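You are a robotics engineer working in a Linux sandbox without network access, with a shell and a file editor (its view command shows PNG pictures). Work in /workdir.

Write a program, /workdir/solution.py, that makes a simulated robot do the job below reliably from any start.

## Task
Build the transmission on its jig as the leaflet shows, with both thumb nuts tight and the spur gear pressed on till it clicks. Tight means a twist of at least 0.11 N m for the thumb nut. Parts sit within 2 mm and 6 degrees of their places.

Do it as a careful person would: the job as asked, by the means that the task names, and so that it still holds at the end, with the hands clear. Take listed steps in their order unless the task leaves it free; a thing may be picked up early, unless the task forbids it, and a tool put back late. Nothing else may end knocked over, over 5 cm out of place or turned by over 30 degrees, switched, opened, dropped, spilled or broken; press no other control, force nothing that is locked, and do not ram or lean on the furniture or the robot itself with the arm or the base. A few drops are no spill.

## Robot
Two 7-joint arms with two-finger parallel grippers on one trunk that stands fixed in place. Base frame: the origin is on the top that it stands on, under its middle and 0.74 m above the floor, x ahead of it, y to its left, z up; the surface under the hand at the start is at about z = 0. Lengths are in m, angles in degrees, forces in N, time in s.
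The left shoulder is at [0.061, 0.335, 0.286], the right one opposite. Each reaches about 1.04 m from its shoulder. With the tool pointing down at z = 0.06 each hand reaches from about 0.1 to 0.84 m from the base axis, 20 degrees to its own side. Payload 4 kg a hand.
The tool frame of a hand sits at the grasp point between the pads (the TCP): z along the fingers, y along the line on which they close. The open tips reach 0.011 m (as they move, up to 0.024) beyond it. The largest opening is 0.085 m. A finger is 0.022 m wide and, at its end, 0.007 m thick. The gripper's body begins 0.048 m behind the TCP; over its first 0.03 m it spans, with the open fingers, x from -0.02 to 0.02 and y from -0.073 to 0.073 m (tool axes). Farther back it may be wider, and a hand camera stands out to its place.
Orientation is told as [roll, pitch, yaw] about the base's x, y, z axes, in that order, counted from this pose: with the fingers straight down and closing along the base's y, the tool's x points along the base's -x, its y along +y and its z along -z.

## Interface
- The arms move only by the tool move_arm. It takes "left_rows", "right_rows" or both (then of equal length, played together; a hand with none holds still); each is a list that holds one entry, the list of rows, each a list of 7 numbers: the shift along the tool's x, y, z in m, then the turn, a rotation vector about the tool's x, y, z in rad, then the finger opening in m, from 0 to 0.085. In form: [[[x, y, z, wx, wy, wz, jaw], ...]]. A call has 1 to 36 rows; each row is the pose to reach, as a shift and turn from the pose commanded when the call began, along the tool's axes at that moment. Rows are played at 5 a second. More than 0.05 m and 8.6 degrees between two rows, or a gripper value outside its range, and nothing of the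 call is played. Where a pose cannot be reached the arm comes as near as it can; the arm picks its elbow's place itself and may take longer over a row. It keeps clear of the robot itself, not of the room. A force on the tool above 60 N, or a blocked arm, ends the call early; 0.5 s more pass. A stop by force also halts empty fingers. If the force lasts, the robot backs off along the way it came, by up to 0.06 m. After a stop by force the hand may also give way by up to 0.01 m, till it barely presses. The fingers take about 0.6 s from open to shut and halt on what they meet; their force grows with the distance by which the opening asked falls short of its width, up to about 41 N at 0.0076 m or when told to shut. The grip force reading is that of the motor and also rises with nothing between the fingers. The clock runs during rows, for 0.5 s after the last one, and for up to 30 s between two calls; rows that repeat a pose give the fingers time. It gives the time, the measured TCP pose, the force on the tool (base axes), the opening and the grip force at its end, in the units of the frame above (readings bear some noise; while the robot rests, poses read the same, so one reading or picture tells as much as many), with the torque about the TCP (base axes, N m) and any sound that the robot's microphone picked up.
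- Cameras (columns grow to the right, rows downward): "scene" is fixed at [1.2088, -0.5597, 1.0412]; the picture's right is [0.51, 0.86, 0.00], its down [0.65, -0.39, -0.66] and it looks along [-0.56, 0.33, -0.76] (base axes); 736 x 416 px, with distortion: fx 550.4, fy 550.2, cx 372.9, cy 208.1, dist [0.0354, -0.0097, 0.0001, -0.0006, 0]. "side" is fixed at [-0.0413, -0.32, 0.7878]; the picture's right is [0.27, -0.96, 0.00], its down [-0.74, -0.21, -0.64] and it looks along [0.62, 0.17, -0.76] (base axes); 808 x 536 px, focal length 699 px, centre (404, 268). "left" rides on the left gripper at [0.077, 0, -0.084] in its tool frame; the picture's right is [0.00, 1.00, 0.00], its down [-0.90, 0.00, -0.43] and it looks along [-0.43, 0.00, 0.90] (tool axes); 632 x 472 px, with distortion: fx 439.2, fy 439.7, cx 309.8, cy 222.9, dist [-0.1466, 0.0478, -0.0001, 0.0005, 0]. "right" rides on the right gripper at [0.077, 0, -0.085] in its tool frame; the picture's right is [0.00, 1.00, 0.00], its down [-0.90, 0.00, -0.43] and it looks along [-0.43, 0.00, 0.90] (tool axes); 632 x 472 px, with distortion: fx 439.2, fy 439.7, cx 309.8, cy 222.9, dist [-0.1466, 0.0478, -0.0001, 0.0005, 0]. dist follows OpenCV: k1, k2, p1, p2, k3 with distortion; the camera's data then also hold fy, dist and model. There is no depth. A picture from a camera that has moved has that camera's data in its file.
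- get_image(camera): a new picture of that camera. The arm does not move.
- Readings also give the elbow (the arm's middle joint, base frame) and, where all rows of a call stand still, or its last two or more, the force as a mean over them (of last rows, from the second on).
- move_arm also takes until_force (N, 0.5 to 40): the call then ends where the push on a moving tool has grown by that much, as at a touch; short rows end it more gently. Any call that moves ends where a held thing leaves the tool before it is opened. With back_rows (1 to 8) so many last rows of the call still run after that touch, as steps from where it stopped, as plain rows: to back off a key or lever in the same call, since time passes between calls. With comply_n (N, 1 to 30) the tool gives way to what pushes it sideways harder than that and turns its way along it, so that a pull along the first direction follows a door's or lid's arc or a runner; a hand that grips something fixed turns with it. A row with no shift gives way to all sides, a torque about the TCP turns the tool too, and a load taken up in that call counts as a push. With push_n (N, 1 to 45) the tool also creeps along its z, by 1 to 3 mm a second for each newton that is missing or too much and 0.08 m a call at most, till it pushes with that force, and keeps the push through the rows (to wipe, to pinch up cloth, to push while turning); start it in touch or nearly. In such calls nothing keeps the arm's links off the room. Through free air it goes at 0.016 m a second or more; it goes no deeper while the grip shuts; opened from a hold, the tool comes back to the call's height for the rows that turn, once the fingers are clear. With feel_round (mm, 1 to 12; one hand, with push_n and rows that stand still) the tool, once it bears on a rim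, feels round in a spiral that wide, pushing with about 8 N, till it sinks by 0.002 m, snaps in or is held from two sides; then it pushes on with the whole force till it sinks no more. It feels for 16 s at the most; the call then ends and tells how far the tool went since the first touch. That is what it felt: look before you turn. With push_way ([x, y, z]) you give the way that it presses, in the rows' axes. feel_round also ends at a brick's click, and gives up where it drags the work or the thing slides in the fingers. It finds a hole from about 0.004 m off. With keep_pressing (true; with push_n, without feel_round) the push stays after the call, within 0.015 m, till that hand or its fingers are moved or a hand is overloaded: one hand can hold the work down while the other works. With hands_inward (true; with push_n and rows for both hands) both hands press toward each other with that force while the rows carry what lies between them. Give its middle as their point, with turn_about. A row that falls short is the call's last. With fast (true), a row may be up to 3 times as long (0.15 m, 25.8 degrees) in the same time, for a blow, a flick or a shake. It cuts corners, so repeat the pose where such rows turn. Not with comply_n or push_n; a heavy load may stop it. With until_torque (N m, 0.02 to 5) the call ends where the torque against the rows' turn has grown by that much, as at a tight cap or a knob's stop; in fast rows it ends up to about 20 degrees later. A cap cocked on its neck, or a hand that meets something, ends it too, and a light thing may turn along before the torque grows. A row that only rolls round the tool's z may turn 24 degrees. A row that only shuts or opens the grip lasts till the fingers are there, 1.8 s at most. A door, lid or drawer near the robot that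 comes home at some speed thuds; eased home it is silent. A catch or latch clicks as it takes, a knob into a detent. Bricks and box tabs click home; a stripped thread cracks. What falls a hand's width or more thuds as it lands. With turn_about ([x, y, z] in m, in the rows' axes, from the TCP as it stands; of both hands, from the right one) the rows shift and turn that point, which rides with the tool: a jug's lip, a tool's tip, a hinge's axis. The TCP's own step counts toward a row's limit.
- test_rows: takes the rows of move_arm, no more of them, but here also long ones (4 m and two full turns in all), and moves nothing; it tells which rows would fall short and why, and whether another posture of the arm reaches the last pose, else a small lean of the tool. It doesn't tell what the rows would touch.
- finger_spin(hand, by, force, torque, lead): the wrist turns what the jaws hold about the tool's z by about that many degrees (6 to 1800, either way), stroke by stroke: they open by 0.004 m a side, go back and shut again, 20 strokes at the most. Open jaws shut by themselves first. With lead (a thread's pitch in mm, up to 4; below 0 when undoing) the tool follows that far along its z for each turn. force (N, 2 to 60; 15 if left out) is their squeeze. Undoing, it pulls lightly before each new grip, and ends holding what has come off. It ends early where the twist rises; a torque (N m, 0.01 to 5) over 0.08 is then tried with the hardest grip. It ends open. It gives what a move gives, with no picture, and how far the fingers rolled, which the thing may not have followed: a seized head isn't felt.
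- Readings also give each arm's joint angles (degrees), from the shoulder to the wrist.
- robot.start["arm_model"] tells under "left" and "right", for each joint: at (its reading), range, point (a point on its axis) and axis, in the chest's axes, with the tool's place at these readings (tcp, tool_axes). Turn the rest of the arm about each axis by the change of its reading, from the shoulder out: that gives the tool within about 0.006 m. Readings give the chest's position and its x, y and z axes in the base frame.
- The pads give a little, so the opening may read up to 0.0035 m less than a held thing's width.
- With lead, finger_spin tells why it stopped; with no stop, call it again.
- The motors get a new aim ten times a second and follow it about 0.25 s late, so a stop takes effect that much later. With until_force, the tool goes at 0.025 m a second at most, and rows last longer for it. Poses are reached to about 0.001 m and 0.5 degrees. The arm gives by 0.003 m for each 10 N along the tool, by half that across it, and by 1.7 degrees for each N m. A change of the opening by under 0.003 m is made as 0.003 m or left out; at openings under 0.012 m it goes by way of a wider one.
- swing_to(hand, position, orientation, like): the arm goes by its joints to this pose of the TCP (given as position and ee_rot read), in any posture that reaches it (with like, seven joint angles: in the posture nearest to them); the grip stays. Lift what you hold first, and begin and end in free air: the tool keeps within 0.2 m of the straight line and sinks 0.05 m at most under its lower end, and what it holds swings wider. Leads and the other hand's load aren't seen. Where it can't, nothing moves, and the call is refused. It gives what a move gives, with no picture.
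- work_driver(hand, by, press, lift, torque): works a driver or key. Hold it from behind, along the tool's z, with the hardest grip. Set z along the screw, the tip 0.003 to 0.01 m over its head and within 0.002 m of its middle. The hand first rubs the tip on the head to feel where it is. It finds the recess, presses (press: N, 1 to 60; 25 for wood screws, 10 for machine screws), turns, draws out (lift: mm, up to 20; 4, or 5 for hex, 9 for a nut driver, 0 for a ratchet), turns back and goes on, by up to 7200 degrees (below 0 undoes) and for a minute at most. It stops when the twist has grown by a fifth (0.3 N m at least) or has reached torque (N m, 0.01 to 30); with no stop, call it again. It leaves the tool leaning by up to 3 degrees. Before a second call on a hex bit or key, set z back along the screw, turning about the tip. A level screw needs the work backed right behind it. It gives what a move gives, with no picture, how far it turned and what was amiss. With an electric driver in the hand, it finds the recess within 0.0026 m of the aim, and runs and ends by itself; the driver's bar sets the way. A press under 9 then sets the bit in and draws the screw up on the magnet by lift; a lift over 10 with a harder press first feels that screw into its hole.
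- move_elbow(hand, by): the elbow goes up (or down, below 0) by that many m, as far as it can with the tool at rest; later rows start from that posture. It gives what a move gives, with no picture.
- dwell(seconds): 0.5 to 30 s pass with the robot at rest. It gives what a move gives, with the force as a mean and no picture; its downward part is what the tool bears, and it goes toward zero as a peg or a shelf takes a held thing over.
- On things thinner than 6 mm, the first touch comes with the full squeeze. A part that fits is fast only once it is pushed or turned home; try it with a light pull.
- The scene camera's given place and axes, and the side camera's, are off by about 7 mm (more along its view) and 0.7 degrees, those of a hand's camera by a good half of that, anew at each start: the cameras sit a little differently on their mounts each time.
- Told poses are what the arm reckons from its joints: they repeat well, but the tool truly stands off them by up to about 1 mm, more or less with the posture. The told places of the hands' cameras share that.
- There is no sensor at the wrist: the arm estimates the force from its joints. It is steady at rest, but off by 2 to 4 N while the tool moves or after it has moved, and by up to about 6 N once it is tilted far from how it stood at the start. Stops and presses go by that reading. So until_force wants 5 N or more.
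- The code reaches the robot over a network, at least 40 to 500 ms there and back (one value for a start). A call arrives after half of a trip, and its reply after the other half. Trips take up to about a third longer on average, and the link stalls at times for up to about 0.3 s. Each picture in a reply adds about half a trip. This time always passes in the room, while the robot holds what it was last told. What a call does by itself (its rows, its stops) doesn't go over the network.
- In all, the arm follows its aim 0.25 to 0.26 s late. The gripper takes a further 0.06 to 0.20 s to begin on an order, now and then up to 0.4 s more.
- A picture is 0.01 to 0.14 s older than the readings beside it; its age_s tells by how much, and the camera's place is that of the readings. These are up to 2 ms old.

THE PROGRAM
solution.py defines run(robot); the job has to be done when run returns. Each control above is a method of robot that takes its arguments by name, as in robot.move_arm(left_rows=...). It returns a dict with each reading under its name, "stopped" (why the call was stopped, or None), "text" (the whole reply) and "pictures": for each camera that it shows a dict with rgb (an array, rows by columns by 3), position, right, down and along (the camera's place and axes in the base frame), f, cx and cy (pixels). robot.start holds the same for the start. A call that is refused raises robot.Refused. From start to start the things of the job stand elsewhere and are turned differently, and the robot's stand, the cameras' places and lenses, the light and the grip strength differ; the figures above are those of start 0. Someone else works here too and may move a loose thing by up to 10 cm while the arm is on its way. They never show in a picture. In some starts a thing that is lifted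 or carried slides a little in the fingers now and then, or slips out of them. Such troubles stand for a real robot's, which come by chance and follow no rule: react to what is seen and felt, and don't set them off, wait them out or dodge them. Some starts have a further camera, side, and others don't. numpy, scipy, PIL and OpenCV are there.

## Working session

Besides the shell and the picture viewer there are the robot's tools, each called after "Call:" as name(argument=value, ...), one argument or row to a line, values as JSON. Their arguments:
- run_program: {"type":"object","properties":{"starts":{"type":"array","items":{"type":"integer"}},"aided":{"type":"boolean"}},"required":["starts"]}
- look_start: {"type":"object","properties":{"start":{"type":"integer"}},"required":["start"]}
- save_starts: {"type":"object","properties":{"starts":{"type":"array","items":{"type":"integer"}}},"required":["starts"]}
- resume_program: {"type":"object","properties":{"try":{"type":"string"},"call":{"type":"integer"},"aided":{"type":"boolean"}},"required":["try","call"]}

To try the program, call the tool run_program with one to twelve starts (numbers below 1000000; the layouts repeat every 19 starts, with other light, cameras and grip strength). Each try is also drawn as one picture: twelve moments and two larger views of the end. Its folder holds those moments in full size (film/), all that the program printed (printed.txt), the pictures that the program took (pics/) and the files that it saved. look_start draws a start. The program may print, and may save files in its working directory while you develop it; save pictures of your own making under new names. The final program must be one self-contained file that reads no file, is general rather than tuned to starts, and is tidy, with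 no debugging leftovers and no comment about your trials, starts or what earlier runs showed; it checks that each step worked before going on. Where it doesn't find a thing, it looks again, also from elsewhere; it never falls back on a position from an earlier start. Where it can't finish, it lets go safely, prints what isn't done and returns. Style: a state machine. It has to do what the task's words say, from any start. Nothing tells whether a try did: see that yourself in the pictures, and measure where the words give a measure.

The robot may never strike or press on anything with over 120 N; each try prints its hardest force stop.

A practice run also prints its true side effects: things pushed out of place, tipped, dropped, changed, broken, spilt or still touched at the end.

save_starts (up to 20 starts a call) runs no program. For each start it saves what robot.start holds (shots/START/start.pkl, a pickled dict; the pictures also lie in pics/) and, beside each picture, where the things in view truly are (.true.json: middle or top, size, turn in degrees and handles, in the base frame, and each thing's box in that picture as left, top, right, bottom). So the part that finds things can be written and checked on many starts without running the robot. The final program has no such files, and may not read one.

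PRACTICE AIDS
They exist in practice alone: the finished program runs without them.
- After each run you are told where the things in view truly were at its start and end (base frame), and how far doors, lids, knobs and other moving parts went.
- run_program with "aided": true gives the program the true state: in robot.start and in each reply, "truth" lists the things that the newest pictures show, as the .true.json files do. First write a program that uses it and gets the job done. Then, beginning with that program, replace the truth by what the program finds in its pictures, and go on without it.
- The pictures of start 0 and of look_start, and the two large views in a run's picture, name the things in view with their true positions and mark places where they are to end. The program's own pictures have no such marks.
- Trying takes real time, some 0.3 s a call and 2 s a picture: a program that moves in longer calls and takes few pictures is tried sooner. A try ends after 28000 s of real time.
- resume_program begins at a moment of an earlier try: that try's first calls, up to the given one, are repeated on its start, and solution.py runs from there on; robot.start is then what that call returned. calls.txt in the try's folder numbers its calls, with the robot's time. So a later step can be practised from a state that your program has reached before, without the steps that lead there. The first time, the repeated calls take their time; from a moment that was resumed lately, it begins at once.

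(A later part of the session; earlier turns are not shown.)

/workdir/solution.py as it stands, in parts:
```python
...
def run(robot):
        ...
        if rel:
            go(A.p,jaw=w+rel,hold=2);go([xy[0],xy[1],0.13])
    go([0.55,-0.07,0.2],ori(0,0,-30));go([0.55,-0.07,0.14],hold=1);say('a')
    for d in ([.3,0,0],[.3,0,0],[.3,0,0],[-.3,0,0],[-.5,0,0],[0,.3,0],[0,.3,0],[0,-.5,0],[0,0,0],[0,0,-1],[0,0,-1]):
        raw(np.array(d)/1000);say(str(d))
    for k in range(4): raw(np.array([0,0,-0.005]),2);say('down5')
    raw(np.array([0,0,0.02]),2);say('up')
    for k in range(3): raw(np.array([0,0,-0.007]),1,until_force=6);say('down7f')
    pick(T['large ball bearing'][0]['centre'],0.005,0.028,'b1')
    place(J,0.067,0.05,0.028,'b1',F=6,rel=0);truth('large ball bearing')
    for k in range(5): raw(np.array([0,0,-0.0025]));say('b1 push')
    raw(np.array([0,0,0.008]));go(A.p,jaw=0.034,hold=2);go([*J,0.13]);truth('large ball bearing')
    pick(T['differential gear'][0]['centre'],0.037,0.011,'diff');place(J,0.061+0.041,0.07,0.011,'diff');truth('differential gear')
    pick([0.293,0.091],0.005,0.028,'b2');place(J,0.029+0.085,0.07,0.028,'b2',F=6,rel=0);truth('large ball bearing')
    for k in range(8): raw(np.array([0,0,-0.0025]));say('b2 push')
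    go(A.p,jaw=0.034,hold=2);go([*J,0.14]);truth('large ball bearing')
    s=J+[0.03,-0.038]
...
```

```bash
cd /workdir && sed -n 61,230p starts.txt | cut -c1-110 | awk '{ if ($1=="==") print $1,$2; else print }' | sed 's/ \[0.0[0-9]*, 0.0[0-9]*, 0.0[0-9]*\] / /; s/ True//; s/large ball //; s/ \[0.0, 0.[0-9]*\]//' | paste -sd' ' | sed 's/==/\n==/g; s/  */ /g'
```

```text
== 5 differential gear [0.173, -0.061, 0.029] 76.0 0 idler gear [0.243, 0.047, 0.02] -56.0 0 top shaft [0.712, 0.03, 0.03] -175.0 0 bearing [0.613, 0.029, 0.004] 96.0 0 bearing [0.589, -0.17, 0.004] 29.0 0 gear cover [0.792, -0.06, 0.01] [0.116, 0.093, 0.019] -176.0 0 thumb nut [0.68, -0.16, 0.007] -160.0 0 thumb nut [0.679, -0.041, 0.007] 12.0 0 spur gear [0.862, 0.044, 0.008] 66.0 0 leaflet [0.533, 0.217, 0.133] [0.42, 0.193, 0.265] -5.0 0 gear block [0.35, -0.025, 0.011] [0.17, 0.064, 0.022] 0.0 0 
== 6 differential gear [0.222, -0.018, 0.025] 88.0 41 [-0.02, 0.069] idler gear [0.417, -0.298, 0.02] -49.0 0 top shaft [0.709, 0.007, 0.03] -19.0 0 bearing [0.299, -0.209, 0.004] 111.0 0 bearing [0.66, -0.05, 0.004] 179.0 0 gear cover [0.746, -0.196, 0.01] [0.116, 0.093, 0.019] -13.0 0 thumb nut [0.444, -0.267, 0.007] 116.0 0 thumb nut [0.563, 0.059, 0.007] -124.0 0 spur gear [0.854, 0.015, 0.008] 109.0 0 leaflet [0.564, 0.236, 0.133] [0.42, 0.193, 0.265] 13.0 0 gear block [0.318, 0.031, 0.011] [0.17, 0.064, 0.022] -4.0 0 
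== 7 differential gear [0.307, -0.197, 0.029] 105.0 0 idler gear [0.379, -0.138, 0.02] -45.0 0 top shaft [0.303, -0.108, 0.03] 2.0 0 bearing [0.628, -0.18, 0.004] -125.0 0 bearing [0.685, -0.054, 0.004] -60.0 0 gear cover [0.762, -0.224, 0.01] [0.116, 0.093, 0.019] -10.0 0 thumb nut [0.467, 0.017, 0.007] -97.0 0 thumb nut [0.4, -0.111, 0.007] -163.0 0 spur gear [0.501, -0.208, 0.008] 23.0 0 gear block [0.35, -0.025, 0.011] [0.17, 0.064, 0.022] 0.0 0 leaflet [0.59, 0.192, 0.133] [0.42, 0.193, 0.265] -2.0 0 
== 8 differential gear [0.406, -0.167, 0.029] -1.0 0 idler gear [0.288, 0.023, 0.015] 57.0 49 [-0.013, 0.043] top shaft [0.391, -0.086, 0.03] -159.0 0 bearing [0.393, -0.263, 0.004] -173.0 0 bearing [0.336, -0.216, 0.004] -113.0 0 gear cover [0.567, -0.238, 0.01] [0.116, 0.093, 0.019] -174.0 0 thumb nut [0.4, 0.083, 0.007] 151.0 0 thumb nut [0.485, 0.033, 0.007] -147.0 0 spur gear [0.869, -0.032, 0.008] -2.0 0 leaflet [0.535, 0.226, 0.133] [0.42, 0.193, 0.265] -3.0 0 gear block [0.35, -0.025, 0.011] [0.17, 0.064, 0.022] 0.0 0 
== 9 differential gear [0.4, -0.271, 0.029] 0.0 0 idler gear [0.263, -0.157, 0.02] -99.0 0 top shaft [0.516, -0.168, 0.03] 109.0 0 bearing [0.578, -0.189, 0.004] -34.0 0 bearing [0.293, 0.091, 0.004] -16.0 0 gear cover [0.695, -0.178, 0.01] [0.116, 0.093, 0.019] 152.0 0 thumb nut [0.589, 0.0, 0.007] 156.0 0 thumb nut [0.485, -0.151, 0.007] 32.0 0 spur gear [0.869, -0.047, 0.008] -180.0 0 leaflet [0.646, 0.183, 0.133] [0.42, 0.193, 0.265] 3.0 0 gear block [0.35, -0.025, 0.011] [0.17, 0.064, 0.022] 0.0 0 
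== 10 differential gear [0.496, -0.213, 0.029] 36.0 0 idler gear [0.485, 0.039, 0.02] 27.0 0 top shaft [0.519, -0.139, 0.03] -24.0 0 bearing [0.216, -0.007, 0.004] -176.0 0 bearing [0.348, -0.132, 0.004] -77.0 0 gear cover [0.892, -0.103, 0.01] [0.116, 0.093, 0.019] -34.0 0 thumb nut [0.674, 0.068, 0.007] -108.0 0 thumb nut [0.741, 0.068, 0.007] -22.0 0 spur gear [0.718, -0.071, 0.008] -47.0 0 leaflet [0.59, 0.234, 0.133] [0.42, 0.193, 0.265] 0.0 0 gear block [0.35, -0.025, 0.011] [0.17, 0.064, 0.022] 0.0 0 
== 11 differential gear [0.205, -0.218, 0.029] -97.0 0 idler gear [0.323, -0.172, 0.02] -68.0 0 top shaft [0.487, 0.059, 0.03] 60.0 0 bearing [0.306, -0.114, 0.004] 61.0 0 bearing [0.404, -0.192, 0.004] 71.0 0 gear cover [0.682, -0.025, 0.01] [0.116, 0.093, 0.019] 31.0 0 thumb nut [0.404, -0.117, 0.007] -22.0 0 thumb nut [0.799, 0.002, 0.007] -128.0 0 spur gear [0.531, -0.199, 0.008] 50.0 0 leaflet [0.518, 0.198, 0.133] [0.42, 0.193, 0.265] 3.0 0 gear block [0.3, -0.025, 0.011] [0.17, 0.064, 0.022] 0.0 0 
== 12 differential gear [0.239, -0.093, 0.029] 6.0 0 idler gear [0.361, -0.098, 0.02] -75.0 0 top shaft [0.32, 0.047, 0.03] -55.0 0 bearing [0.549, -0.179, 0.004] 173.0 0 bearing [0.553, 0.047, 0.004] 97.0 0 gear cover [0.705, -0.162, 0.01] [0.116, 0.093, 0.019] -89.0 0 thumb nut [0.409, 0.075, 0.007] 92.0 0 thumb nut [0.782, 0.041, 0.007] -102.0 0 spur gear [0.705, 0.02, 0.008] -151.0 0 leaflet [0.471, 0.217, 0.133] [0.42, 0.193, 0.265] 6.0 0 gear block [0.365, -0.003, 0.011] [0.17, 0.064, 0.022] -7.0 0 
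== 13 differential gear [0.38, -0.116, 0.029] 85.0 0 idler gear [0.481, -0.193, 0.02] -40.0 0 top shaft [0.623, 0.017, 0.03] -154.0 0 bearing [0.487, 0.003, 0.004] 137.0 0 bearing [0.453, -0.115, 0.004] 33.0 0 gear cover [0.779, -0.12, 0.01] [0.116, 0.093, 0.019] -116.0 0 thumb nut [0.657, -0.185, 0.007] -1.0 0 thumb nut [0.394, 0.087, 0.007] 18.0 0 spur gear [0.706, 0.01, 0.008] 85.0 0 leaflet [0.673, 0.203, 0.133] [0.42, 0.193, 0.265] 9.0 0 gear block [0.35, -0.025, 0.011] [0.17, 0.064, 0.022] 0.0 0 
== 14 differential gear [0.188, 0.001, 0.029] -9.0 0 idler gear [0.293, -0.164, 0.02] 27.0 0 top shaft [0.528, -0.021, 0.038] -41.0 0 [0.008, 0.067] bearing [0.397, 0.048, 0.004] 16.0 0 bearing [0.456, -0.149, 0.004] -132.0 0 gear cover [0.663, -0.234, 0.01] [0.116, 0.093, 0.019] -50.0 0 thumb nut [0.556, 0.043, 0.007] -165.0 0 thumb nut [0.81, -0.02, 0.007] 138.0 0 spur gear [0.798, -0.207, 0.008] -80.0 0 leaflet [0.61, 0.221, 0.133] [0.42, 0.193, 0.265] 6.0 0 gear block [0.35, -0.025, 0.011] [0.17, 0.064, 0.022] 0.0 0 
== 15 differential gear [0.494, -0.241, 0.029] 61.0 0 idler gear [0.54, 0.05, 0.02] -71.0 0 top shaft [0.45, 0.025, 0.03] -5.0 0 bearing [0.593, 0.019, 0.004] 153.0 0 bearing [0.522, 0.044, 0.004] 11.0 0 gear cover [0.68, -0.205, 0.01] [0.116, 0.093, 0.019] 121.0 0 thumb nut [0.408, 0.053, 0.007] 54.0 0 thumb nut [0.755, -0.015, 0.007] 15.0 0 spur gear [0.766, 0.062, 0.008] 71.0 0 leaflet [0.497, 0.195, 0.133] [0.42, 0.193, 0.265] 4.0 0 gear block [0.3, -0.025, 0.011] [0.17, 0.064, 0.022] 0.0 0 
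== 16 differential gear [0.409, -0.2, 0.029] 177.0 0 idler gear [0.281, -0.089, 0.02] 154.0 0 top shaft [0.545, -0.186, 0.03] 126.0 0 bearing [0.508, 0.047, 0.004] 44.0 0 bearing [0.412, -0.099, 0.004] -154.0 0 gear cover [0.719, -0.094, 0.01] [0.116, 0.093, 0.019] -15.0 0 thumb nut [0.433, 0.052, 0.007] 2.0 0 thumb nut [0.56, 0.049, 0.007] -20.0 0 spur gear [0.906, -0.03, 0.008] -155.0 0 leaflet [0.565, 0.203, 0.133] [0.42, 0.193, 0.265] 4.0 0 gear block [0.35, -0.025, 0.011] [0.17, 0.064, 0.022] 0.0 0 
== 17 differential gear [0.213, 0.018, 0.029] -25.0 0 idler gear [0.519, -0.15, 0.015] 163.0 49 [-0.013, 0.043] top shaft [0.432, -0.167, 0.03] 153.0 0 bearing [0.408, -0.107, 0.004] -42.0 0 bearing [0.403, -0.216, 0.004] -101.0 0 gear cover [0.75, -0.096, 0.01] [0.116, 0.093, 0.019] -130.0 0 thumb nut [0.523, -0.181, 0.007] -2.0 0 thumb nut [0.758, 0.046, 0.007] -70.0 0 spur gear [0.664, 0.061, 0.008] -22.0 0 leaflet [0.463, 0.227, 0.133] [0.42, 0.193, 0.265] -4.0 0 gear block [0.35, -0.025, 0.011] [0.17, 0.064, 0.022] 0.0 0 
== 18 differential gear [0.396, -0.2, 0.029] -115.0 0 idler gear [0.509, 0.019, 0.02] 3.0 0 top shaft [0.574, 0.033, 0.03] -30.0 0 bearing [0.223, 0.024, 0.004] -62.0 0 bearing [0.324, -0.123, 0.004] -132.0 0 gear cover [0.713, -0.037, 0.01] [0.116, 0.093, 0.019] 14.0 0 thumb nut [0.883, -0.056, 0.007] 111.0 0 thumb nut [0.609, -0.261, 0.007] 81.0 0 spur gear [0.754, -0.174, 0.008] 154.0 0 leaflet [0.57, 0.202, 0.133] [0.42, 0.193, 0.265] -12.0 0 gear block [0.35, -0.025, 0.011] [0.17, 0.064, 0.022] 0.0 0
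```

```bash
cd /workdir && ls runs/007_start7/pics | grep png | head -12; cat runs/007_start7/printed.txt | cut -c1-260 | head -60; grep -n "allow a turn" -r runs/*/printed.txt | head -3
```

```text
000_left.png
000_right.png
000_scene.png
000_side.png
008_right.png
010_right.png
014_right.png
016_right.png
021_right.png
022_right.png
028_right.png
033_right.png
go left [0.36 0.29 0.47] [ 0.  0. 25.] -> t=2.1 p=[0.3595, 0.2907, 0.4703] r=[0.0, -0.1, 25.0] F=[0.0, 0.7, 0.2] T=[-0.14, -0.04, 0.12] gap=0.0851 gf=0.1 q=[3.4, -0.4, -3.8, 77.0, 0.0, 103.4, 147.8] stop=None []
swing 8.8 [0.42, -0.2002, 0.2998] [1.4, -0.1, 0.7] [0.03, 0.22, 0.13] 0.0851 [-10  15 -38  94   9  74 150] []
t=8.8 p=[0.42, -0.2002, 0.2998] r=[0.0, 0.2, 0.0] F=[1.4, -0.1, 0.7] T=[0.03, 0.22, 0.13] gap=0.0851 gf=0.0 q=[-10.3, 14.8, -38.3, 94.2, 9.4, 74.5, 150.4] stop=None
b1 grip 15.9 [0.6288, -0.1796, 0.0287] [1.4, 0.2, 0.9] [0.15, 0.16, 0.26] 0.0275 [  1  58 -27  74  28  55 146] []
near 20.9 [0.5156, -0.0698, 0.0665] [-0.1, 0.8, 0.5] [-0.05, 0.0, 0.13] 0.0275 [ 13  48 -28  88  27  51 129] []
b1 down 22.5 [0.516, -0.0701, 0.0616] [-0.3, 0.0, 0.2] [0.12, -0.08, 0.18] 0.0275 [ 13  48 -28  88  27  50 129] ["stopped in row 1 (right hand): the force on the tool changed by as much as was asked; the commanded pose now lies on the row's line, as far along 
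  truth [([0.514, -0.07, 0.035], 4, -127.0), ([0.685, -0.054, 0.004], 0, -60.0)]
SHORT ['time_s: 29.2', "right joints allow a turn about the tool's z of: [360.0, -70.0]"]
press 29.2 [0.5192, -0.0696, 0.0615] [-3.8, -3.2, 22.7] [-0.13, 0.5, 0.26] 0.0 [ 13  49 -28  87  28  51 129] []
SHORT ['time_s: 30.3', "right joints allow a turn about the tool's z of: [360.0, -70.0]"]
  truth [([0.514, -0.07, 0.033], 0, -127.0), ([0.685, -0.054, 0.004], 0, -60.0)]
diff grip 37.2 [0.3067, -0.1968, 0.0618] [0.6, -0.2, 1.1] [0.21, 0.0, 0.15] 0.0112 [  8  28 -26 135  32  23 119] []
near 42.4 [0.5149, -0.0701, 0.1016] [0.5, -0.5, -0.1] [0.18, 0.04, 0.12] 0.0112 [ 12  46 -31  86  26  56 130] []
diff down 44.6 [0.5151, -0.07, 0.0833] [0.7, 0.0, 1.3] [0.09, 0.18, 0.14] 0.0112 [ 12  47 -31  87  27  54 129] ["stopped in row 1 (right hand): the force on the tool changed by as much as was asked; the commanded pose now lies on the row's line, as far along a
  truth [([0.515, -0.07, 0.05], 0, 105.0)]
idler grip 53.4 [0.3792, -0.1388, 0.053] [0.4, -0.1, 1.1] [0.09, -0.09, 0.03] 0.0079 [ 10  36 -29 119  33  32 118] []
near 58.5 [0.5561, -0.0698, 0.0945] [0.7, 0.5, 1.0] [-0.02, 0.17, 0.06] 0.0079 [ 11  50 -32  78  28  60 132] []
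idler down 60.5 [0.5552, -0.0703, 0.0793] [0.9, 0.6, 2.1] [0.01, 0.21, 0.23] 0.0079 [ 11  51 -32  79  29  58 132] ["stopped in row 1 (right hand): the force on the tool changed by as much as was asked; the commanded pose now lies on the row's line, as far alon
  truth [([0.555, -0.07, 0.046], 0, -45.0)]
shaft grip 70.1 [0.3033, -0.1079, 0.0562] [1.3, 0.4, 0.4] [-0.02, 0.27, 0.16] 0.0099 [ 20  33 -30 127  35  28 103] []
near 75.7 [0.5816, -0.0694, 0.0981] [0.1, 0.8, -0.4] [-0.05, 0.02, 0.15] 0.0099 [ 11  52 -33  72  29  64 134] []
shaft down 77.7 [0.5809, -0.0702, 0.0822] [-1.0, -1.4, 2.4] [-0.03, 0.04, 0.09] 0.0099 [ 11  54 -32  72  30  62 134] ["stopped in row 1 (right hand): the force on the tool changed by as much as was asked; the commanded pose now lies on the row's line, as far a
  truth [([0.58, -0.07, 0.056], 0, 2.0)]
cover grip 91.8 [0.7367, -0.2185, 0.0192] [-0.7, -1.0, 0.3] [0.19, 0.02, 0.09] 0.0649 [ 12  68   8  43  -9  69 -15] []
{'name': 'gear cover', 'centre': [0.542, -0.07, 0.13], 'size': [0.116, 0.093, 0.019], 'yaw': -1.0, 'tilt': 0, 'foot_top_z': [0.12, 0.14]}
near 97.0 [0.5151, -0.0697, 0.1079] [0.3, 0.8, -0.2] [0.1, -0.05, -0.01] 0.0649 [ 34  40   7  87  -6  53 -24] []
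cover down 99.5 [0.5154, -0.0685, 0.0776] [0.3, -0.7, 0.8] [0.21, 0.24, 0.0] 0.0649 [ 34  43   7  89  -6  48 -24] ["stopped in row 2 (right hand): the force on the tool changed by as much as was asked; the commanded pose now lies on the row's line, as far alon
  truth [([0.539, -0.069, 0.077], 19, -2.0)]
  truth [([0.54, -0.071, 0.071], 10, -2.0)]
t=108.9 p=[0.5154, -0.0711, 0.1394] r=[0.1, 0.4, 0.1] F=[0.7, -0.6, 0.1] T=[0.26, 0.18, 0.07] gap=0.0759 gf=0.0 q=[7.3, 44.7, -39.9, 83.1, 29.9, 63.4, 127.5] stop=None
elbow 110.8 [0.5149, -0.0703, 0.1403] [0.1, -0.4, 0.0] [0.13, -0.07, 0.06] 0.0759 [ 24  39  -9  84   6  59 146] ['right hand out of reach, approached as far as the arm can: row 1']
t=110.8 p=[0.5149, -0.0703, 0.1403] r=[0.0, 0.5, 0.0] F=[0.1, -0.4, 0.0] T=[0.13, -0.07, 0.06] gap=0.0759 gf=0.0 q=[24.4, 38.7, -8.6, 83.7, 6.0, 58.6, 145.7] stop=None
nut0 grip 116.9 [0.4665, 0.0158, 0.0278] [0.8, 0.2, -0.4] [0.17, 0.11, 0.06] 0.0187 [ 35  49  -8  87   8  45 134] []
near 122.7 [0.5449, -0.0325, 0.1022] [-0.1, 0.7, 0.6] [0.06, -0.16, 0.05] 0.0187 [ 27  47  -8  75   7  59 144] []
nut0 down 124.4 [0.5438, -0.0326, 0.0905] [-0.4, -0.2, 1.5] [0.1, -0.12, 0.13] 0.0187 [ 27  48  -8  76   7  58 143] ["stopped in row 1 (right hand): the force on the tool changed by as much as was asked; the commanded pose now lies on the row's line, as far al
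spin 187.8 [0.5446, -0.033, 0.0888] [1.0, -0.1, 0.2] [0.15, 0.18, 0.11] 0.0284 [  50   51   37   77  -32   63 -139] ['fingers rolled: 1030.0', 'strokes: 6']
spin 258.3 [0.5455, -0.0326, 0.0866] [-0.5, 1.0, -0.4] [-0.06, -0.15, 0.05] 0.0284 [  52   52   40   78  -36   64 -167] ['fingers rolled: 930.0', 'strokes: 6']
spin 292.9 [0.5451, -0.0329, 0.0862] [-0.2, 0.1, 0.5] [0.06, -0.09, -0.04] 0.0284 [ 32  47   2  77  -3  56 -36] ['fingers rolled: 193.0', 'strokes: 4', 'stopped: the twist at the wrist rose to the torque asked for']
  truth [([0.544, -0.032, 0.065], 0, -112.0), ([0.4, -0.111, 0.007], 0, -163.0)]
nut1 grip 304.2 [0.4002, -0.1114, 0.0272] [-0.2, 0.5, 1.4] [0.01, 0.06, 0.06] 0.0185 [  68   49   54  116  -58   46 -159] []
near 308.8 [0.545, -0.1079, 0.1019] [-0.7, 0.8, 0.7] [0.04, -0.01, 0.17] 0.0185 [  56   54   60   86  -49   69 -167] []
nut1 down 310.4 [0.5455, -0.1078, 0.0947] [-1.3, 1.0, 0.9] [-0.09, -0.17, 0.08] 0.0185 [  56   55   61   87  -50   69 -166] ["stopped in row 1 (right hand): the force on the tool changed by as much as was asked; the commanded pose now lies on the row's line, a
spin 380.1 [0.5442, -0.1085, 0.0927] [0.7, 1.6, 1.4] [-0.16, 0.02, 0.14] 0.0284 [  50   49   46   87  -38   61 -165] ['fingers rolled: 890.0', 'strokes: 6']
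spin 450.2 [0.5442, -0.1084, 0.0908] [-0.3, 0.8, 0.7] [-0.06, 0.05, 0.12] 0.0284 [  49   48   44   87  -38   59 -166] ['fingers rolled: 900.0', 'strokes: 6']
spin 499.3 [0.5448, -0.1088, 0.0896] [0.2, -0.4, 0.6] [0.15, 0.05, 0.02] 0.0284 [ 25  43   1  86  -1  51 -25] ['fingers rolled: 425.0', 'strokes: 5', 'stopped: the twist at the wrist rose to the torque asked for']
  truth [([0.544, -0.032, 0.065], 0, -112.0), ([0.544, -0.108, 0.065], 0, 134.0)]
SHORT ['time_s: 507.6', 'right hand out of reach, approached as far as the arm can: row 23 (row 23: joint 7 at its end (1 is at the shoulder); short by 0.005 m and 6.0 degrees)', "right joints allow a turn about the tool's z of: [0.0, -350.0]"]
b2 grip 511.3 [0.6851, -0.0546, 0.0281] [1.1, 0.8, 1.6] [-0.08, 0.18, 0.17] 0.0275 [  44   82   85   45  -81   92 -172] []
SHORT ['time_s: 513.0', 'right hand out of reach, approached as far as the arm can: row 3 (row 3: joint 7 at its end (1 is at the shoulder); short by 0.011 m and 0.0 degrees)', "right joints allow a turn about the tool's z of: [0.0, -350.0]"]
near 516.3 [0.515, -0.0696, 0.1132] [-0.5, 0.4, 0.4] [-0.02, 0.03, 0.22] 0.0275 [  68   76   99   88  -76   99 -158] []
b2 down 518.2 [0.5155, -0.0696, 0.1003] [-0.6, 1.5, 0.0] [-0.11, -0.14, 0.19] 0.0275 [  68   77   98   88  -78   98 -158] ["stopped in row 2 (right hand): the force on the tool changed by as much as was asked; the commanded pose now lies on the row's line, as 
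  truth [([0.514, -0.07, 0.033], 0, -127.0), ([0.515, -0.069, 0.077], 1, -67.0)]
spur grip 527.1 [0.5003, -0.2086, 0.0323] [-0.2, 1.0, 1.4] [-0.13, -0.14, 0.19] 0.0176 [  59   81   94  106  -80   91 -133] []
near 531.8 [0.5799, -0.0702, 0.1199] [0.5, 0.8, -0.1] [-0.02, 0.1, 0.18] 0.0176 [  59   76   96   73  -78  100 -164] []
spur down 533.8 [0.5801, -0.0701, 0.106] [0.1, 1.1, 1.1] [-0.19, 0.0, 0.12] 0.0176 [  59   77   96   74  -79   99 -164] ["stopped in row 1 (right hand): the force on the tool changed by as much as was asked; the commanded pose now lies on the row's line, as fa
SHORT ['time_s: 535.2', "right joints allow a turn about the tool's z of: [10.0, -360.0]"]
spur press 535.2 [0.5821, -0.0699, 0.104] [-4.7, -1.7, 29.1] [-0.18, 0.01, 0.15] 0.0176 [  60   77   95   75  -79   98 -163] []
  truth [([0.582, -0.07, 0.081], 2, 21.0)]
SHORT ['time_s: 538.4', "right joints allow a turn about the tool's z of: [10.0, -360.0]"]
  truth [([0.58, -0.07, 0.081], 0, 20.0)]
runs/002_start0/printed.txt:21:left joints allow a turn about the tool's z of: [0.0, -350.0]
runs/003_start0/printed.txt:2:SHORT ['time_s: 4.3', "left joints allow a turn about the tool's z of: [0.0, -350.0]", 'the left upper arm leant on something, up to 63 N', 'hardest press of base, trunk or arm so far: 36 N', 'stops so far: 1', 'stopped in row 7 (left hand): the arm was blocked (upper arm on something outside); the commanded pose is now the measured one'] ['stopped', 'text', 'time_s', 'left_position', 'left_ee_rot', 'left_ft_force', 'left_torque', 'left_finger_gap', 'left_gripper_force', 'left_joint angles', 'left_elbow', 'right_position', 'right_ee_rot', 'right_ft_force', 'right_torque', 'right_finger_gap', 'right_gripper_force', 'right_joint angles', 'right_elbow', "left joints allow a turn about the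 tool's z of", 'the left upper arm leant on something, up to 63 N', 'chest position', 'chest axes', 'hardest press of base, trunk or arm so far', 'stops so far', 'stopped in row 7 (left hand)', 'pictures']
runs/003_start0/printed.txt:5:SHORT ['time_s: 11.8', 'right hand out of reach, approached as far as the arm can: row 3 (row 3: joint 7 at its end (1 is at the shoulder); short by 0.022 m and 0.0 degrees)', "right joints allow a turn about the tool's z of: [350.0, 0.0]", 'hardest press of base, trunk or arm so far: 36 N', 'stops so far: 1'] ['stopped', 'text', 'time_s', 'left_position', 'left_ee_rot', 'left_ft_force', 'left_torque', 'left_finger_gap', 'left_gripper_force', 'left_joint angles', 'left_elbow', 'right_position', 'right_ee_rot', 'right_ft_force', 'right_torque', 'right_finger_gap', 'right_gripper_force', 'right_joint angles', 'right_elbow', 'right hand out of reach, approached as far as the arm can', "right joints allow a turn about the tool's z of", 'chest position', 'chest axes', 'hardest press of base, trunk or arm so far', 'stops so far', 'pictures']
```

```bash
cd /workdir
mkdir -p src && cat > src/a_geometry.py <<'E'
"""Builds the transmission on its jig with the right arm and its hand camera.

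Lengths are in mm, angles in degrees; poses are 4 x 4 matrices in the base frame.
"""
from dataclasses import dataclass, field

import cv2
import numpy as np
from scipy.ndimage import gaussian_filter1d, maximum_filter
from scipy.spatial.transform import Rotation

# ---------------------------------------------------------------- geometry

UP = np.array([0.0, 0.0, 1.0])
FINGERS_DOWN = np.diag([-1.0, 1.0, -1.0])


def unit(v):
    return v / np.maximum(np.linalg.norm(v, axis=-1, keepdims=True), 1e-9)


def turn(vector):
    return Rotation.from_rotvec(vector, degrees=True).as_matrix()


def frame(position=(0, 0, 0), axes=np.eye(3)):
    position = np.asarray(position, float)
    pose = np.zeros(np.broadcast_shapes(position.shape[:-1], axes.shape[:-2]) + (4, 4))
    pose[..., :3, :3], pose[..., :3, 3], pose[..., 3, 3] = axes, position, 1
    return pose


def flat(x=0, y=0, z=0, yaw=0):
    return frame((x, y, z), turn(UP * yaw))


def inverse(pose):
    return np.linalg.inv(pose)


def carry(pose, points):
    """The points (n x 3) of a frame, or of a stack of frames, in its parent frame."""
    return points @ np.swapaxes(pose[..., :3, :3], -1, -2) + pose[..., None, :3, 3]


def angle_between(a, b):
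    return np.degrees(np.arccos(np.clip(np.sum(unit(a) * unit(b), -1), -1, 1)))


def swing(a, b):
    """The shortest rotation vector that takes direction a to direction b."""
    return unit(np.cross(a, b)) * angle_between(a, b)


def heading(v):
    return np.degrees(np.arctan2(v[..., 1], v[..., 0]))


def wrap(angle):
    return (angle + 180) % 360 - 180


def tool_pose(stance):
    """A stance is x, y, z, the lean about x and y, and the yaw of the tool."""
    stance = np.asarray(stance, float)
    lean = turn(stance[..., 3:6] * [1, 1, 0])
    return frame(stance[..., :3], lean @ turn(stance[..., 5:6] * UP) @ FINGERS_DOWN)


def stance_of(pose):
    lean = swing(-UP, pose[:3, 2])
    yaw = heading((turn(-lean) @ pose[:3, :3] @ FINGERS_DOWN)[:, 0])
    return np.r_[pose[:3, 3], lean[:2], yaw]

E
cat > src/b_arm.py <<'E'

# ---------------------------------------------------------------- the arm

SHOULDER = np.array([60.0, -335.0, 286.0])
UPPER_ARM, FOREARM, HAND = 421.0, 314.0, 310.0
HOME = np.array([420.0, -200.0, 280.0, 0.0, 0.0, 0.0])
HOME_JOINTS = [-10, 25, -30, 90, 15, 75, 140]
OPEN = 85.0


class Trouble(Exception):
    """A step did not go as planned."""


def overhang(gap):
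    """How far the finger tips reach beyond the TCP at this opening."""
    return np.sqrt(56.0 ** 2 - (gap / 2 - 6.3) ** 2) - 31.7


def posture(poses):
    """Stretch, forearm twist, wrist bend and wrist roll at tool poses, with the elbow up."""
    x, y, z, tcp = (poses[..., :3, k] for k in range(4))
    span = tcp - HAND * z - SHOULDER
    stretch = np.linalg.norm(span, axis=-1, keepdims=True)
    out = span / stretch
    along = (UPPER_ARM ** 2 - FOREARM ** 2 + stretch ** 2) / (2 * stretch)
    rise = np.sqrt(np.maximum(UPPER_ARM ** 2 - along ** 2, 0))
    forearm = unit(span - along * out - rise * unit(UP - out * out[..., 2:]))
    twist = angle_between(np.cross(UP, out), np.cross(forearm, z))
    roll = np.degrees(np.arctan2(np.sum(forearm * y, -1), np.sum(forearm * x, -1)))
    return stretch[..., 0], twist, angle_between(forearm, z), roll


def in_reach(poses, spare=0.0):
    """Whether the arm reaches these poses; spare (0 to 1) keeps it off its limits."""
    stretch, twist, bend, roll = posture(poses)
    return ((stretch > 265 + 20 * spare) & (stretch < 722 - 10 * spare) & (twist < 140 - 20 * spare)
            & (bend > 8 + 7 * spare) & (bend < 114 - 6 * spare) & (np.abs(roll) < 180 - 22 * spare))


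def between(stances, step=40.0, lean=7.5):
    """Stances along straight legs through the given ones, close enough to be rows."""
    path = []
    for a, b in zip(stances[:-1], stances[1:]):
        d = b - a
        count = max(np.linalg.norm(d[:3]) / step, np.linalg.norm(d[3:]) / lean, 1)
        path += list(np.linspace(a, b, int(np.ceil(count - 1e-6)) + 1)[1:])
    return np.array(path)


class Arm:
    """One arm, commanded in the base frame."""

    def __init__(self, robot, side):
        self.robot, self.side = robot, side
        self.reply = robot.start
        self.aim = self.pose
        self.jaw = min(self.gap, OPEN)

    def reading(self, name):
        return np.array(self.reply[f"{self.side}_{name}"], float)

    @property
    def pose(self):
        axes = Rotation.from_euler("xyz", self.reading("ee_rot"), degrees=True).as_matrix()
        return frame(self.reading("position") * 1000, axes @ FINGERS_DOWN)

    @property
    def gap(self):
        return float(self.reading("finger_gap")) * 1000

    @property
    def force(self):
        return self.reading("ft_force")

    @property
    def roll(self):
        return self.reading("joint angles")[6]

    def rows(self, poses, jaw):
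        steps = inverse(self.aim) @ poses
        turns = Rotation.from_matrix(steps[:, :3, :3]).as_rotvec()
        for k in range(1, len(turns)):
            if np.linalg.norm(turns[k] - turns[k - 1]) > np.pi:
                turns[k] -= 2 * np.pi * unit(turns[k])
        return np.c_[steps[:, :3, 3] / 1000, turns, np.full(len(poses), jaw / 1000)].tolist()

    def play(self, poses, jaw=None, **options):
        """Moves through the poses; tells whether the last one was reached."""
        self.jaw = self.jaw if jaw is None else float(np.clip(jaw, 0, OPEN))
        for first in range(0, len(poses), 20):
            leg, start = poses[first:first + 20], self.aim
            rows = {f"{self.side}_rows": [self.rows(leg, self.jaw)]}
            self.reply = self.robot.move_arm(**rows, **options)
            self.aim = leg[-1]
            if self.reply["stopped"] or "out of reach" in self.reply["text"]:
                self.aim = self.pose
                if "on the row's line" in self.reply["text"]:
                    way = unit(leg[-1][:3, 3] - start[:3, 3])
                    gone = way @ (self.pose[:3, 3] - start[:3, 3])
                    self.aim = frame(start[:3, 3] + gone * way, start[:3, :3])
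                return False
        return True

    def move(self, goal, jaw=None, step=40.0, **options):
        """Moves straight to a pose, turning the short way."""
        start, end = stance_of(self.aim), stance_of(goal)
        end[5] = start[5] + wrap(end[5] - start[5])
        return self.play(tool_pose(between([start, end], step)), jaw, **options)

    def shift(self, by, **options):
        return self.move(frame(by) @ self.aim, **options)

    def set_jaw(self, jaw):
        self.play(self.aim[None], jaw)

    def call(self, control, **arguments):
        self.reply = getattr(self.robot, control)(hand=self.side, **arguments)
        self.aim = self.pose

E
cat > build.py <<'E'
import sys,glob
parts=sorted(glob.glob('src/*.py'))
txt=''.join(open(p).read() for p in parts)
open('core.py','w').write(txt)
for t in sys.argv[1:]: txt+='\n\n'+open(t).read()
open('solution.py','w').write(txt)
print(len(txt.split('\n')),'lines')
E
mkdir -p dev && cat > dev/collect.py <<'E'
import pickle
def run(robot):
    L,A=Arm(robot,'left'),Arm(robot,'right');log=[]
    L.move(tool_pose([360,290,470,0,0,25]));print('left',L.reply['stopped'],L.reading('joint angles'))
    q=A.reading('joint angles')
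    if abs(q[0])>90 or q[1]<0: A.call('swing_to',position=list(HOME[:3]/1000),orientation=[0,0,0],like=HOME_JOINTS)
    cur=stance_of(A.aim)
    def go(s):
        nonlocal cur
        s=np.array(s,float);ok=A.play(tool_pose(between([cur,s])));cur=s
        if not ok:
            c=stance_of(A.aim);c[5]=s[5]+wrap(c[5]-s[5]);cur=c;print('SHORT',s,[l for l in A.reply['text'].split('\n') if 'stopped' in l or 'reach' in l])
    def snap(tag):
        r=robot.get_image(camera='right');log.append(dict(tag=tag,pic=r['pictures']['right'],truth=r.get('truth'),reply={k:v for k,v in A.reply.items() if k!='pictures'},aim=A.aim))
    for s in ([260,-80,270,0,20,0],[350,-80,270,0,0,0],[520,-80,270,0,0,0],[660,-80,260,0,-5,0],[760,-80,240,0,-22,0]):
        go(s);snap('survey')
    J=np.array([545,-70,25.])
    for yaw,tilt in((0,30),(-100,15),(-190,30),(-280,15)):
        R=turn(UP*yaw)@turn([0,25.5-tilt,0])@FINGERS_DOWN
        p=J-R@(np.array([77,0,-85])+250*np.array([-.431,0,.902]))
        s=stance_of(frame(p,R));s[5]=yaw;go(s);snap('jig')
    go([500,-100,200,0,0,-60])
    T=[t for t in robot.start['truth'] if t['name'] not in('leaflet','gear block')]
    for t in sorted(T,key=lambda t:t['centre'][0]):
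        c=np.array(t['centre'])*1000;az=heading(c-SHOULDER);best=None
        for lean in (0,10,20,30,40):
            for yaw in ((az-60,az-30) if c[1]<0 else (20,az-25)):
                s=np.r_[c,lean*np.array([np.sin(np.radians(az)),-np.cos(np.radians(az))]),yaw];P=tool_pose(s);s[:3]-=P[:3,2]*(110-c[2]*.5)
                if best is None and in_reach(tool_pose(s),1): best=s
        if best is None: print('none',t);continue
        A.jaw=45;go(best);snap(t['name'])
    print(A.reply['time_s'],A.reading('joint angles'),np.round(posture(A.pose)))
    pickle.dump((log,robot.start['truth']),open('log.pkl','wb'))
E
python3 build.py dev/collect.py
```

```text
230 lines
```

Call:
run_program(
  starts=[0,14,15,8],
  aided=true,
)

```text
start 0: the program ran to its end; ended at 64 s after 39 calls; force stops 0; side effects: none; picture: runs/010_start0/film.png
truly, at the start (base frame, m): differential gear middle [0.257, -0.115, 0.025], turned 147.0 degrees; idler gear middle [0.556, -0.009, 0.02], turned 81.0 degrees; top shaft middle [0.456, -0.184, 0.03], turned 122.0 degrees; large ball bearing middle [0.394, -0.229, 0.004], turned -127.0 degrees; large ball bearing middle [0.502, 0.031, 0.004], turned -173.0 degrees; gear cover middle [0.683, -0.243, 0.01], turned -118.0 degrees; thumb nut middle [0.536, -0.234, 0.007], turned -145.0 degrees; thumb nut middle [0.569, 0.051, 0.007], turned -69.0 degrees; spur gear middle [0.755, -0.041, 0.008], turned -138.0 degrees; leaflet middle [0.561, 0.236, 0.133], turned -6.0 degrees; gear block middle [0.341, -0.025, 0.011], turned 25.0 degrees
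truly, at the end (base frame, m): differential gear middle [0.257, -0.115, 0.025], turned 147.0 degrees; idler gear middle [0.556, -0.009, 0.02], turned 81.0 degrees; top shaft middle [0.456, -0.184, 0.03], turned 122.0 degrees; large ball bearing middle [0.394, -0.229, 0.004], turned -127.0 degrees; large ball bearing middle [0.502, 0.031, 0.004], turned -173.0 degrees; gear cover middle [0.683, -0.243, 0.01], turned -118.0 degrees; thumb nut middle [0.536, -0.234, 0.007], turned -145.0 degrees; thumb nut middle [0.569, 0.051, 0.007], turned -69.0 degrees; spur gear middle [0.755, -0.041, 0.008], turned -138.0 degrees; leaflet middle [0.561, 0.236, 0.133], turned -6.0 degrees; gear block middle [0.341, -0.025, 0.011], turned 25.0 degrees; masking tape middle [0.99, 0.3, 0.013], turned 0.0 degrees
left None [-12.    0.  -19.4  76.5   0.2 103.4 147.8]
63.7 [ 10.8  68.3 -46.6  38.2  45.5  74.5 104.7] [695.   0.  69. 120.]

start 14: the program ran to its end; ended at 53 s after 39 calls; force stops 0; side effects: none; picture: runs/010_start14/film.png
truly, at the start (base frame, m): differential gear middle [0.188, 0.001, 0.029], turned -9.0 degrees; idler gear middle [0.293, -0.164, 0.02], turned 27.0 degrees; top shaft middle [0.528, -0.021, 0.038], turned -41.0 degrees; large ball bearing middle [0.397, 0.048, 0.004], turned 16.0 degrees; large ball bearing middle [0.456, -0.149, 0.004], turned -132.0 degrees; gear cover middle [0.663, -0.234, 0.01], turned -50.0 degrees; thumb nut middle [0.556, 0.043, 0.007], turned -165.0 degrees; thumb nut middle [0.81, -0.02, 0.007], turned 138.0 degrees; spur gear middle [0.798, -0.207, 0.008], turned -80.0 degrees; leaflet middle [0.61, 0.221, 0.133], turned 6.0 degrees; gear block middle [0.35, -0.025, 0.011], turned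 0.0 degrees
truly, at the end (base frame, m): differential gear middle [0.188, 0.001, 0.029], turned -9.0 degrees; idler gear middle [0.293, -0.164, 0.02], turned 27.0 degrees; top shaft middle [0.528, -0.021, 0.038], turned -41.0 degrees; large ball bearing middle [0.397, 0.048, 0.004], turned 16.0 degrees; large ball bearing middle [0.456, -0.149, 0.004], turned -132.0 degrees; gear cover middle [0.663, -0.234, 0.01], turned -50.0 degrees; thumb nut middle [0.556, 0.043, 0.007], turned -165.0 degrees; thumb nut middle [0.81, -0.02, 0.007], turned 138.0 degrees; spur gear middle [0.798, -0.207, 0.008], turned -80.0 degrees; leaflet middle [0.61, 0.221, 0.133], turned 6.0 degrees; masking tape middle [0.99, 0.3, 0.013], turned 0.0 degrees; gear block middle [0.35, -0.025, 0.011], turned 0.0 degrees
left None [-24.7   0.5 -32.4  76.1   0.4 103.5 147.4]
52.4 [  9.8  66.9 -42.7  44.4  46.   59.9 101.8] [681.   0.  54. 120.]

start 15: the program ran to its end; ended at 48 s after 39 calls; force stops 0; side effects: none; picture: runs/010_start15/film.png
truly, at the start (base frame, m): differential gear middle [0.494, -0.241, 0.029], turned 61.0 degrees; idler gear middle [0.54, 0.05, 0.02], turned -71.0 degrees; top shaft middle [0.45, 0.025, 0.03], turned -5.0 degrees; large ball bearing middle [0.593, 0.019, 0.004], turned 153.0 degrees; large ball bearing middle [0.522, 0.044, 0.004], turned 11.0 degrees; gear cover middle [0.68, -0.205, 0.01], turned 121.0 degrees; thumb nut middle [0.408, 0.053, 0.007], turned 54.0 degrees; thumb nut middle [0.755, -0.015, 0.007], turned 15.0 degrees; spur gear middle [0.766, 0.062, 0.008], turned 71.0 degrees; leaflet middle [0.497, 0.195, 0.133], turned 4.0 degrees; gear block middle [0.3, -0.025, 0.011], turned 0.0 degrees
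truly, at the end (base frame, m): differential gear middle [0.494, -0.241, 0.029], turned 61.0 degrees; idler gear middle [0.54, 0.05, 0.02], turned -71.0 degrees; top shaft middle [0.45, 0.025, 0.03], turned -5.0 degrees; large ball bearing middle [0.593, 0.019, 0.004], turned 153.0 degrees; large ball bearing middle [0.522, 0.044, 0.004], turned 11.0 degrees; gear cover middle [0.68, -0.205, 0.01], turned 121.0 degrees; thumb nut middle [0.408, 0.053, 0.007], turned 54.0 degrees; thumb nut middle [0.755, -0.015, 0.007], turned 15.0 degrees; spur gear middle [0.766, 0.062, 0.008], turned 71.0 degrees; leaflet middle [0.497, 0.195, 0.133], turned 4.0 degrees; masking tape middle [0.94, 0.3, 0.013], turned 0.0 degrees; marker pen middle [1.03, 0.33, 0.009], turned 70.0 degrees
left None [-29.5   0.6 -36.7  76.2   0.2 103.3 148.1]
48.2 [ 16.1  66.1 -41.3  45.8  43.9  58.8 137.1] [678.   0.  53. 155.]

start 8: the program ran to its end; ended at 59 s after 39 calls; force stops 0; side effects: none; picture: runs/010_start8/film.png
truly, at the start (base frame, m): differential gear middle [0.406, -0.167, 0.029], turned -1.0 degrees; idler gear middle [0.288, 0.023, 0.015], turned 57.0 degrees; top shaft middle [0.391, -0.086, 0.03], turned -159.0 degrees; large ball bearing middle [0.393, -0.263, 0.004], turned -173.0 degrees; large ball bearing middle [0.336, -0.216, 0.004], turned -113.0 degrees; gear cover middle [0.567, -0.238, 0.01], turned -174.0 degrees; thumb nut middle [0.4, 0.083, 0.007], turned 151.0 degrees; thumb nut middle [0.485, 0.033, 0.007], turned -147.0 degrees; spur gear middle [0.869, -0.032, 0.008], turned -2.0 degrees; leaflet middle [0.535, 0.226, 0.133], turned -3.0 degrees; gear block middle [0.35, -0.025, 0.011], turned 0.0 degrees
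truly, at the end (base frame, m): differential gear middle [0.406, -0.167, 0.029], turned -1.0 degrees; idler gear middle [0.288, 0.023, 0.015], turned 57.0 degrees; top shaft middle [0.391, -0.086, 0.03], turned -159.0 degrees; large ball bearing middle [0.393, -0.263, 0.004], turned -173.0 degrees; large ball bearing middle [0.336, -0.216, 0.004], turned -113.0 degrees; gear cover middle [0.567, -0.238, 0.01], turned -174.0 degrees; thumb nut middle [0.4, 0.083, 0.007], turned 151.0 degrees; thumb nut middle [0.485, 0.033, 0.007], turned -147.0 degrees; spur gear middle [0.869, -0.032, 0.008], turned -2.0 degrees; leaflet middle [0.535, 0.226, 0.133], turned -3.0 degrees; masking tape middle [0.99, 0.3, 0.013], turned 0.0 degrees
left None [-12.4   0.2 -19.6  76.3   0.  103.6 147.7]
59.0 [  7.1  65.4 -36.7  52.1  47.1  42.9  96.9] [661.   0.  37. 120.]
```

```bash
ls /workdir/runs
```

```text
002_start0
003_start0
004_start9
005_start9
006_start7
007_start7
008_start7
009_start9
010_start0
010_start14
010_start15
010_start8
```

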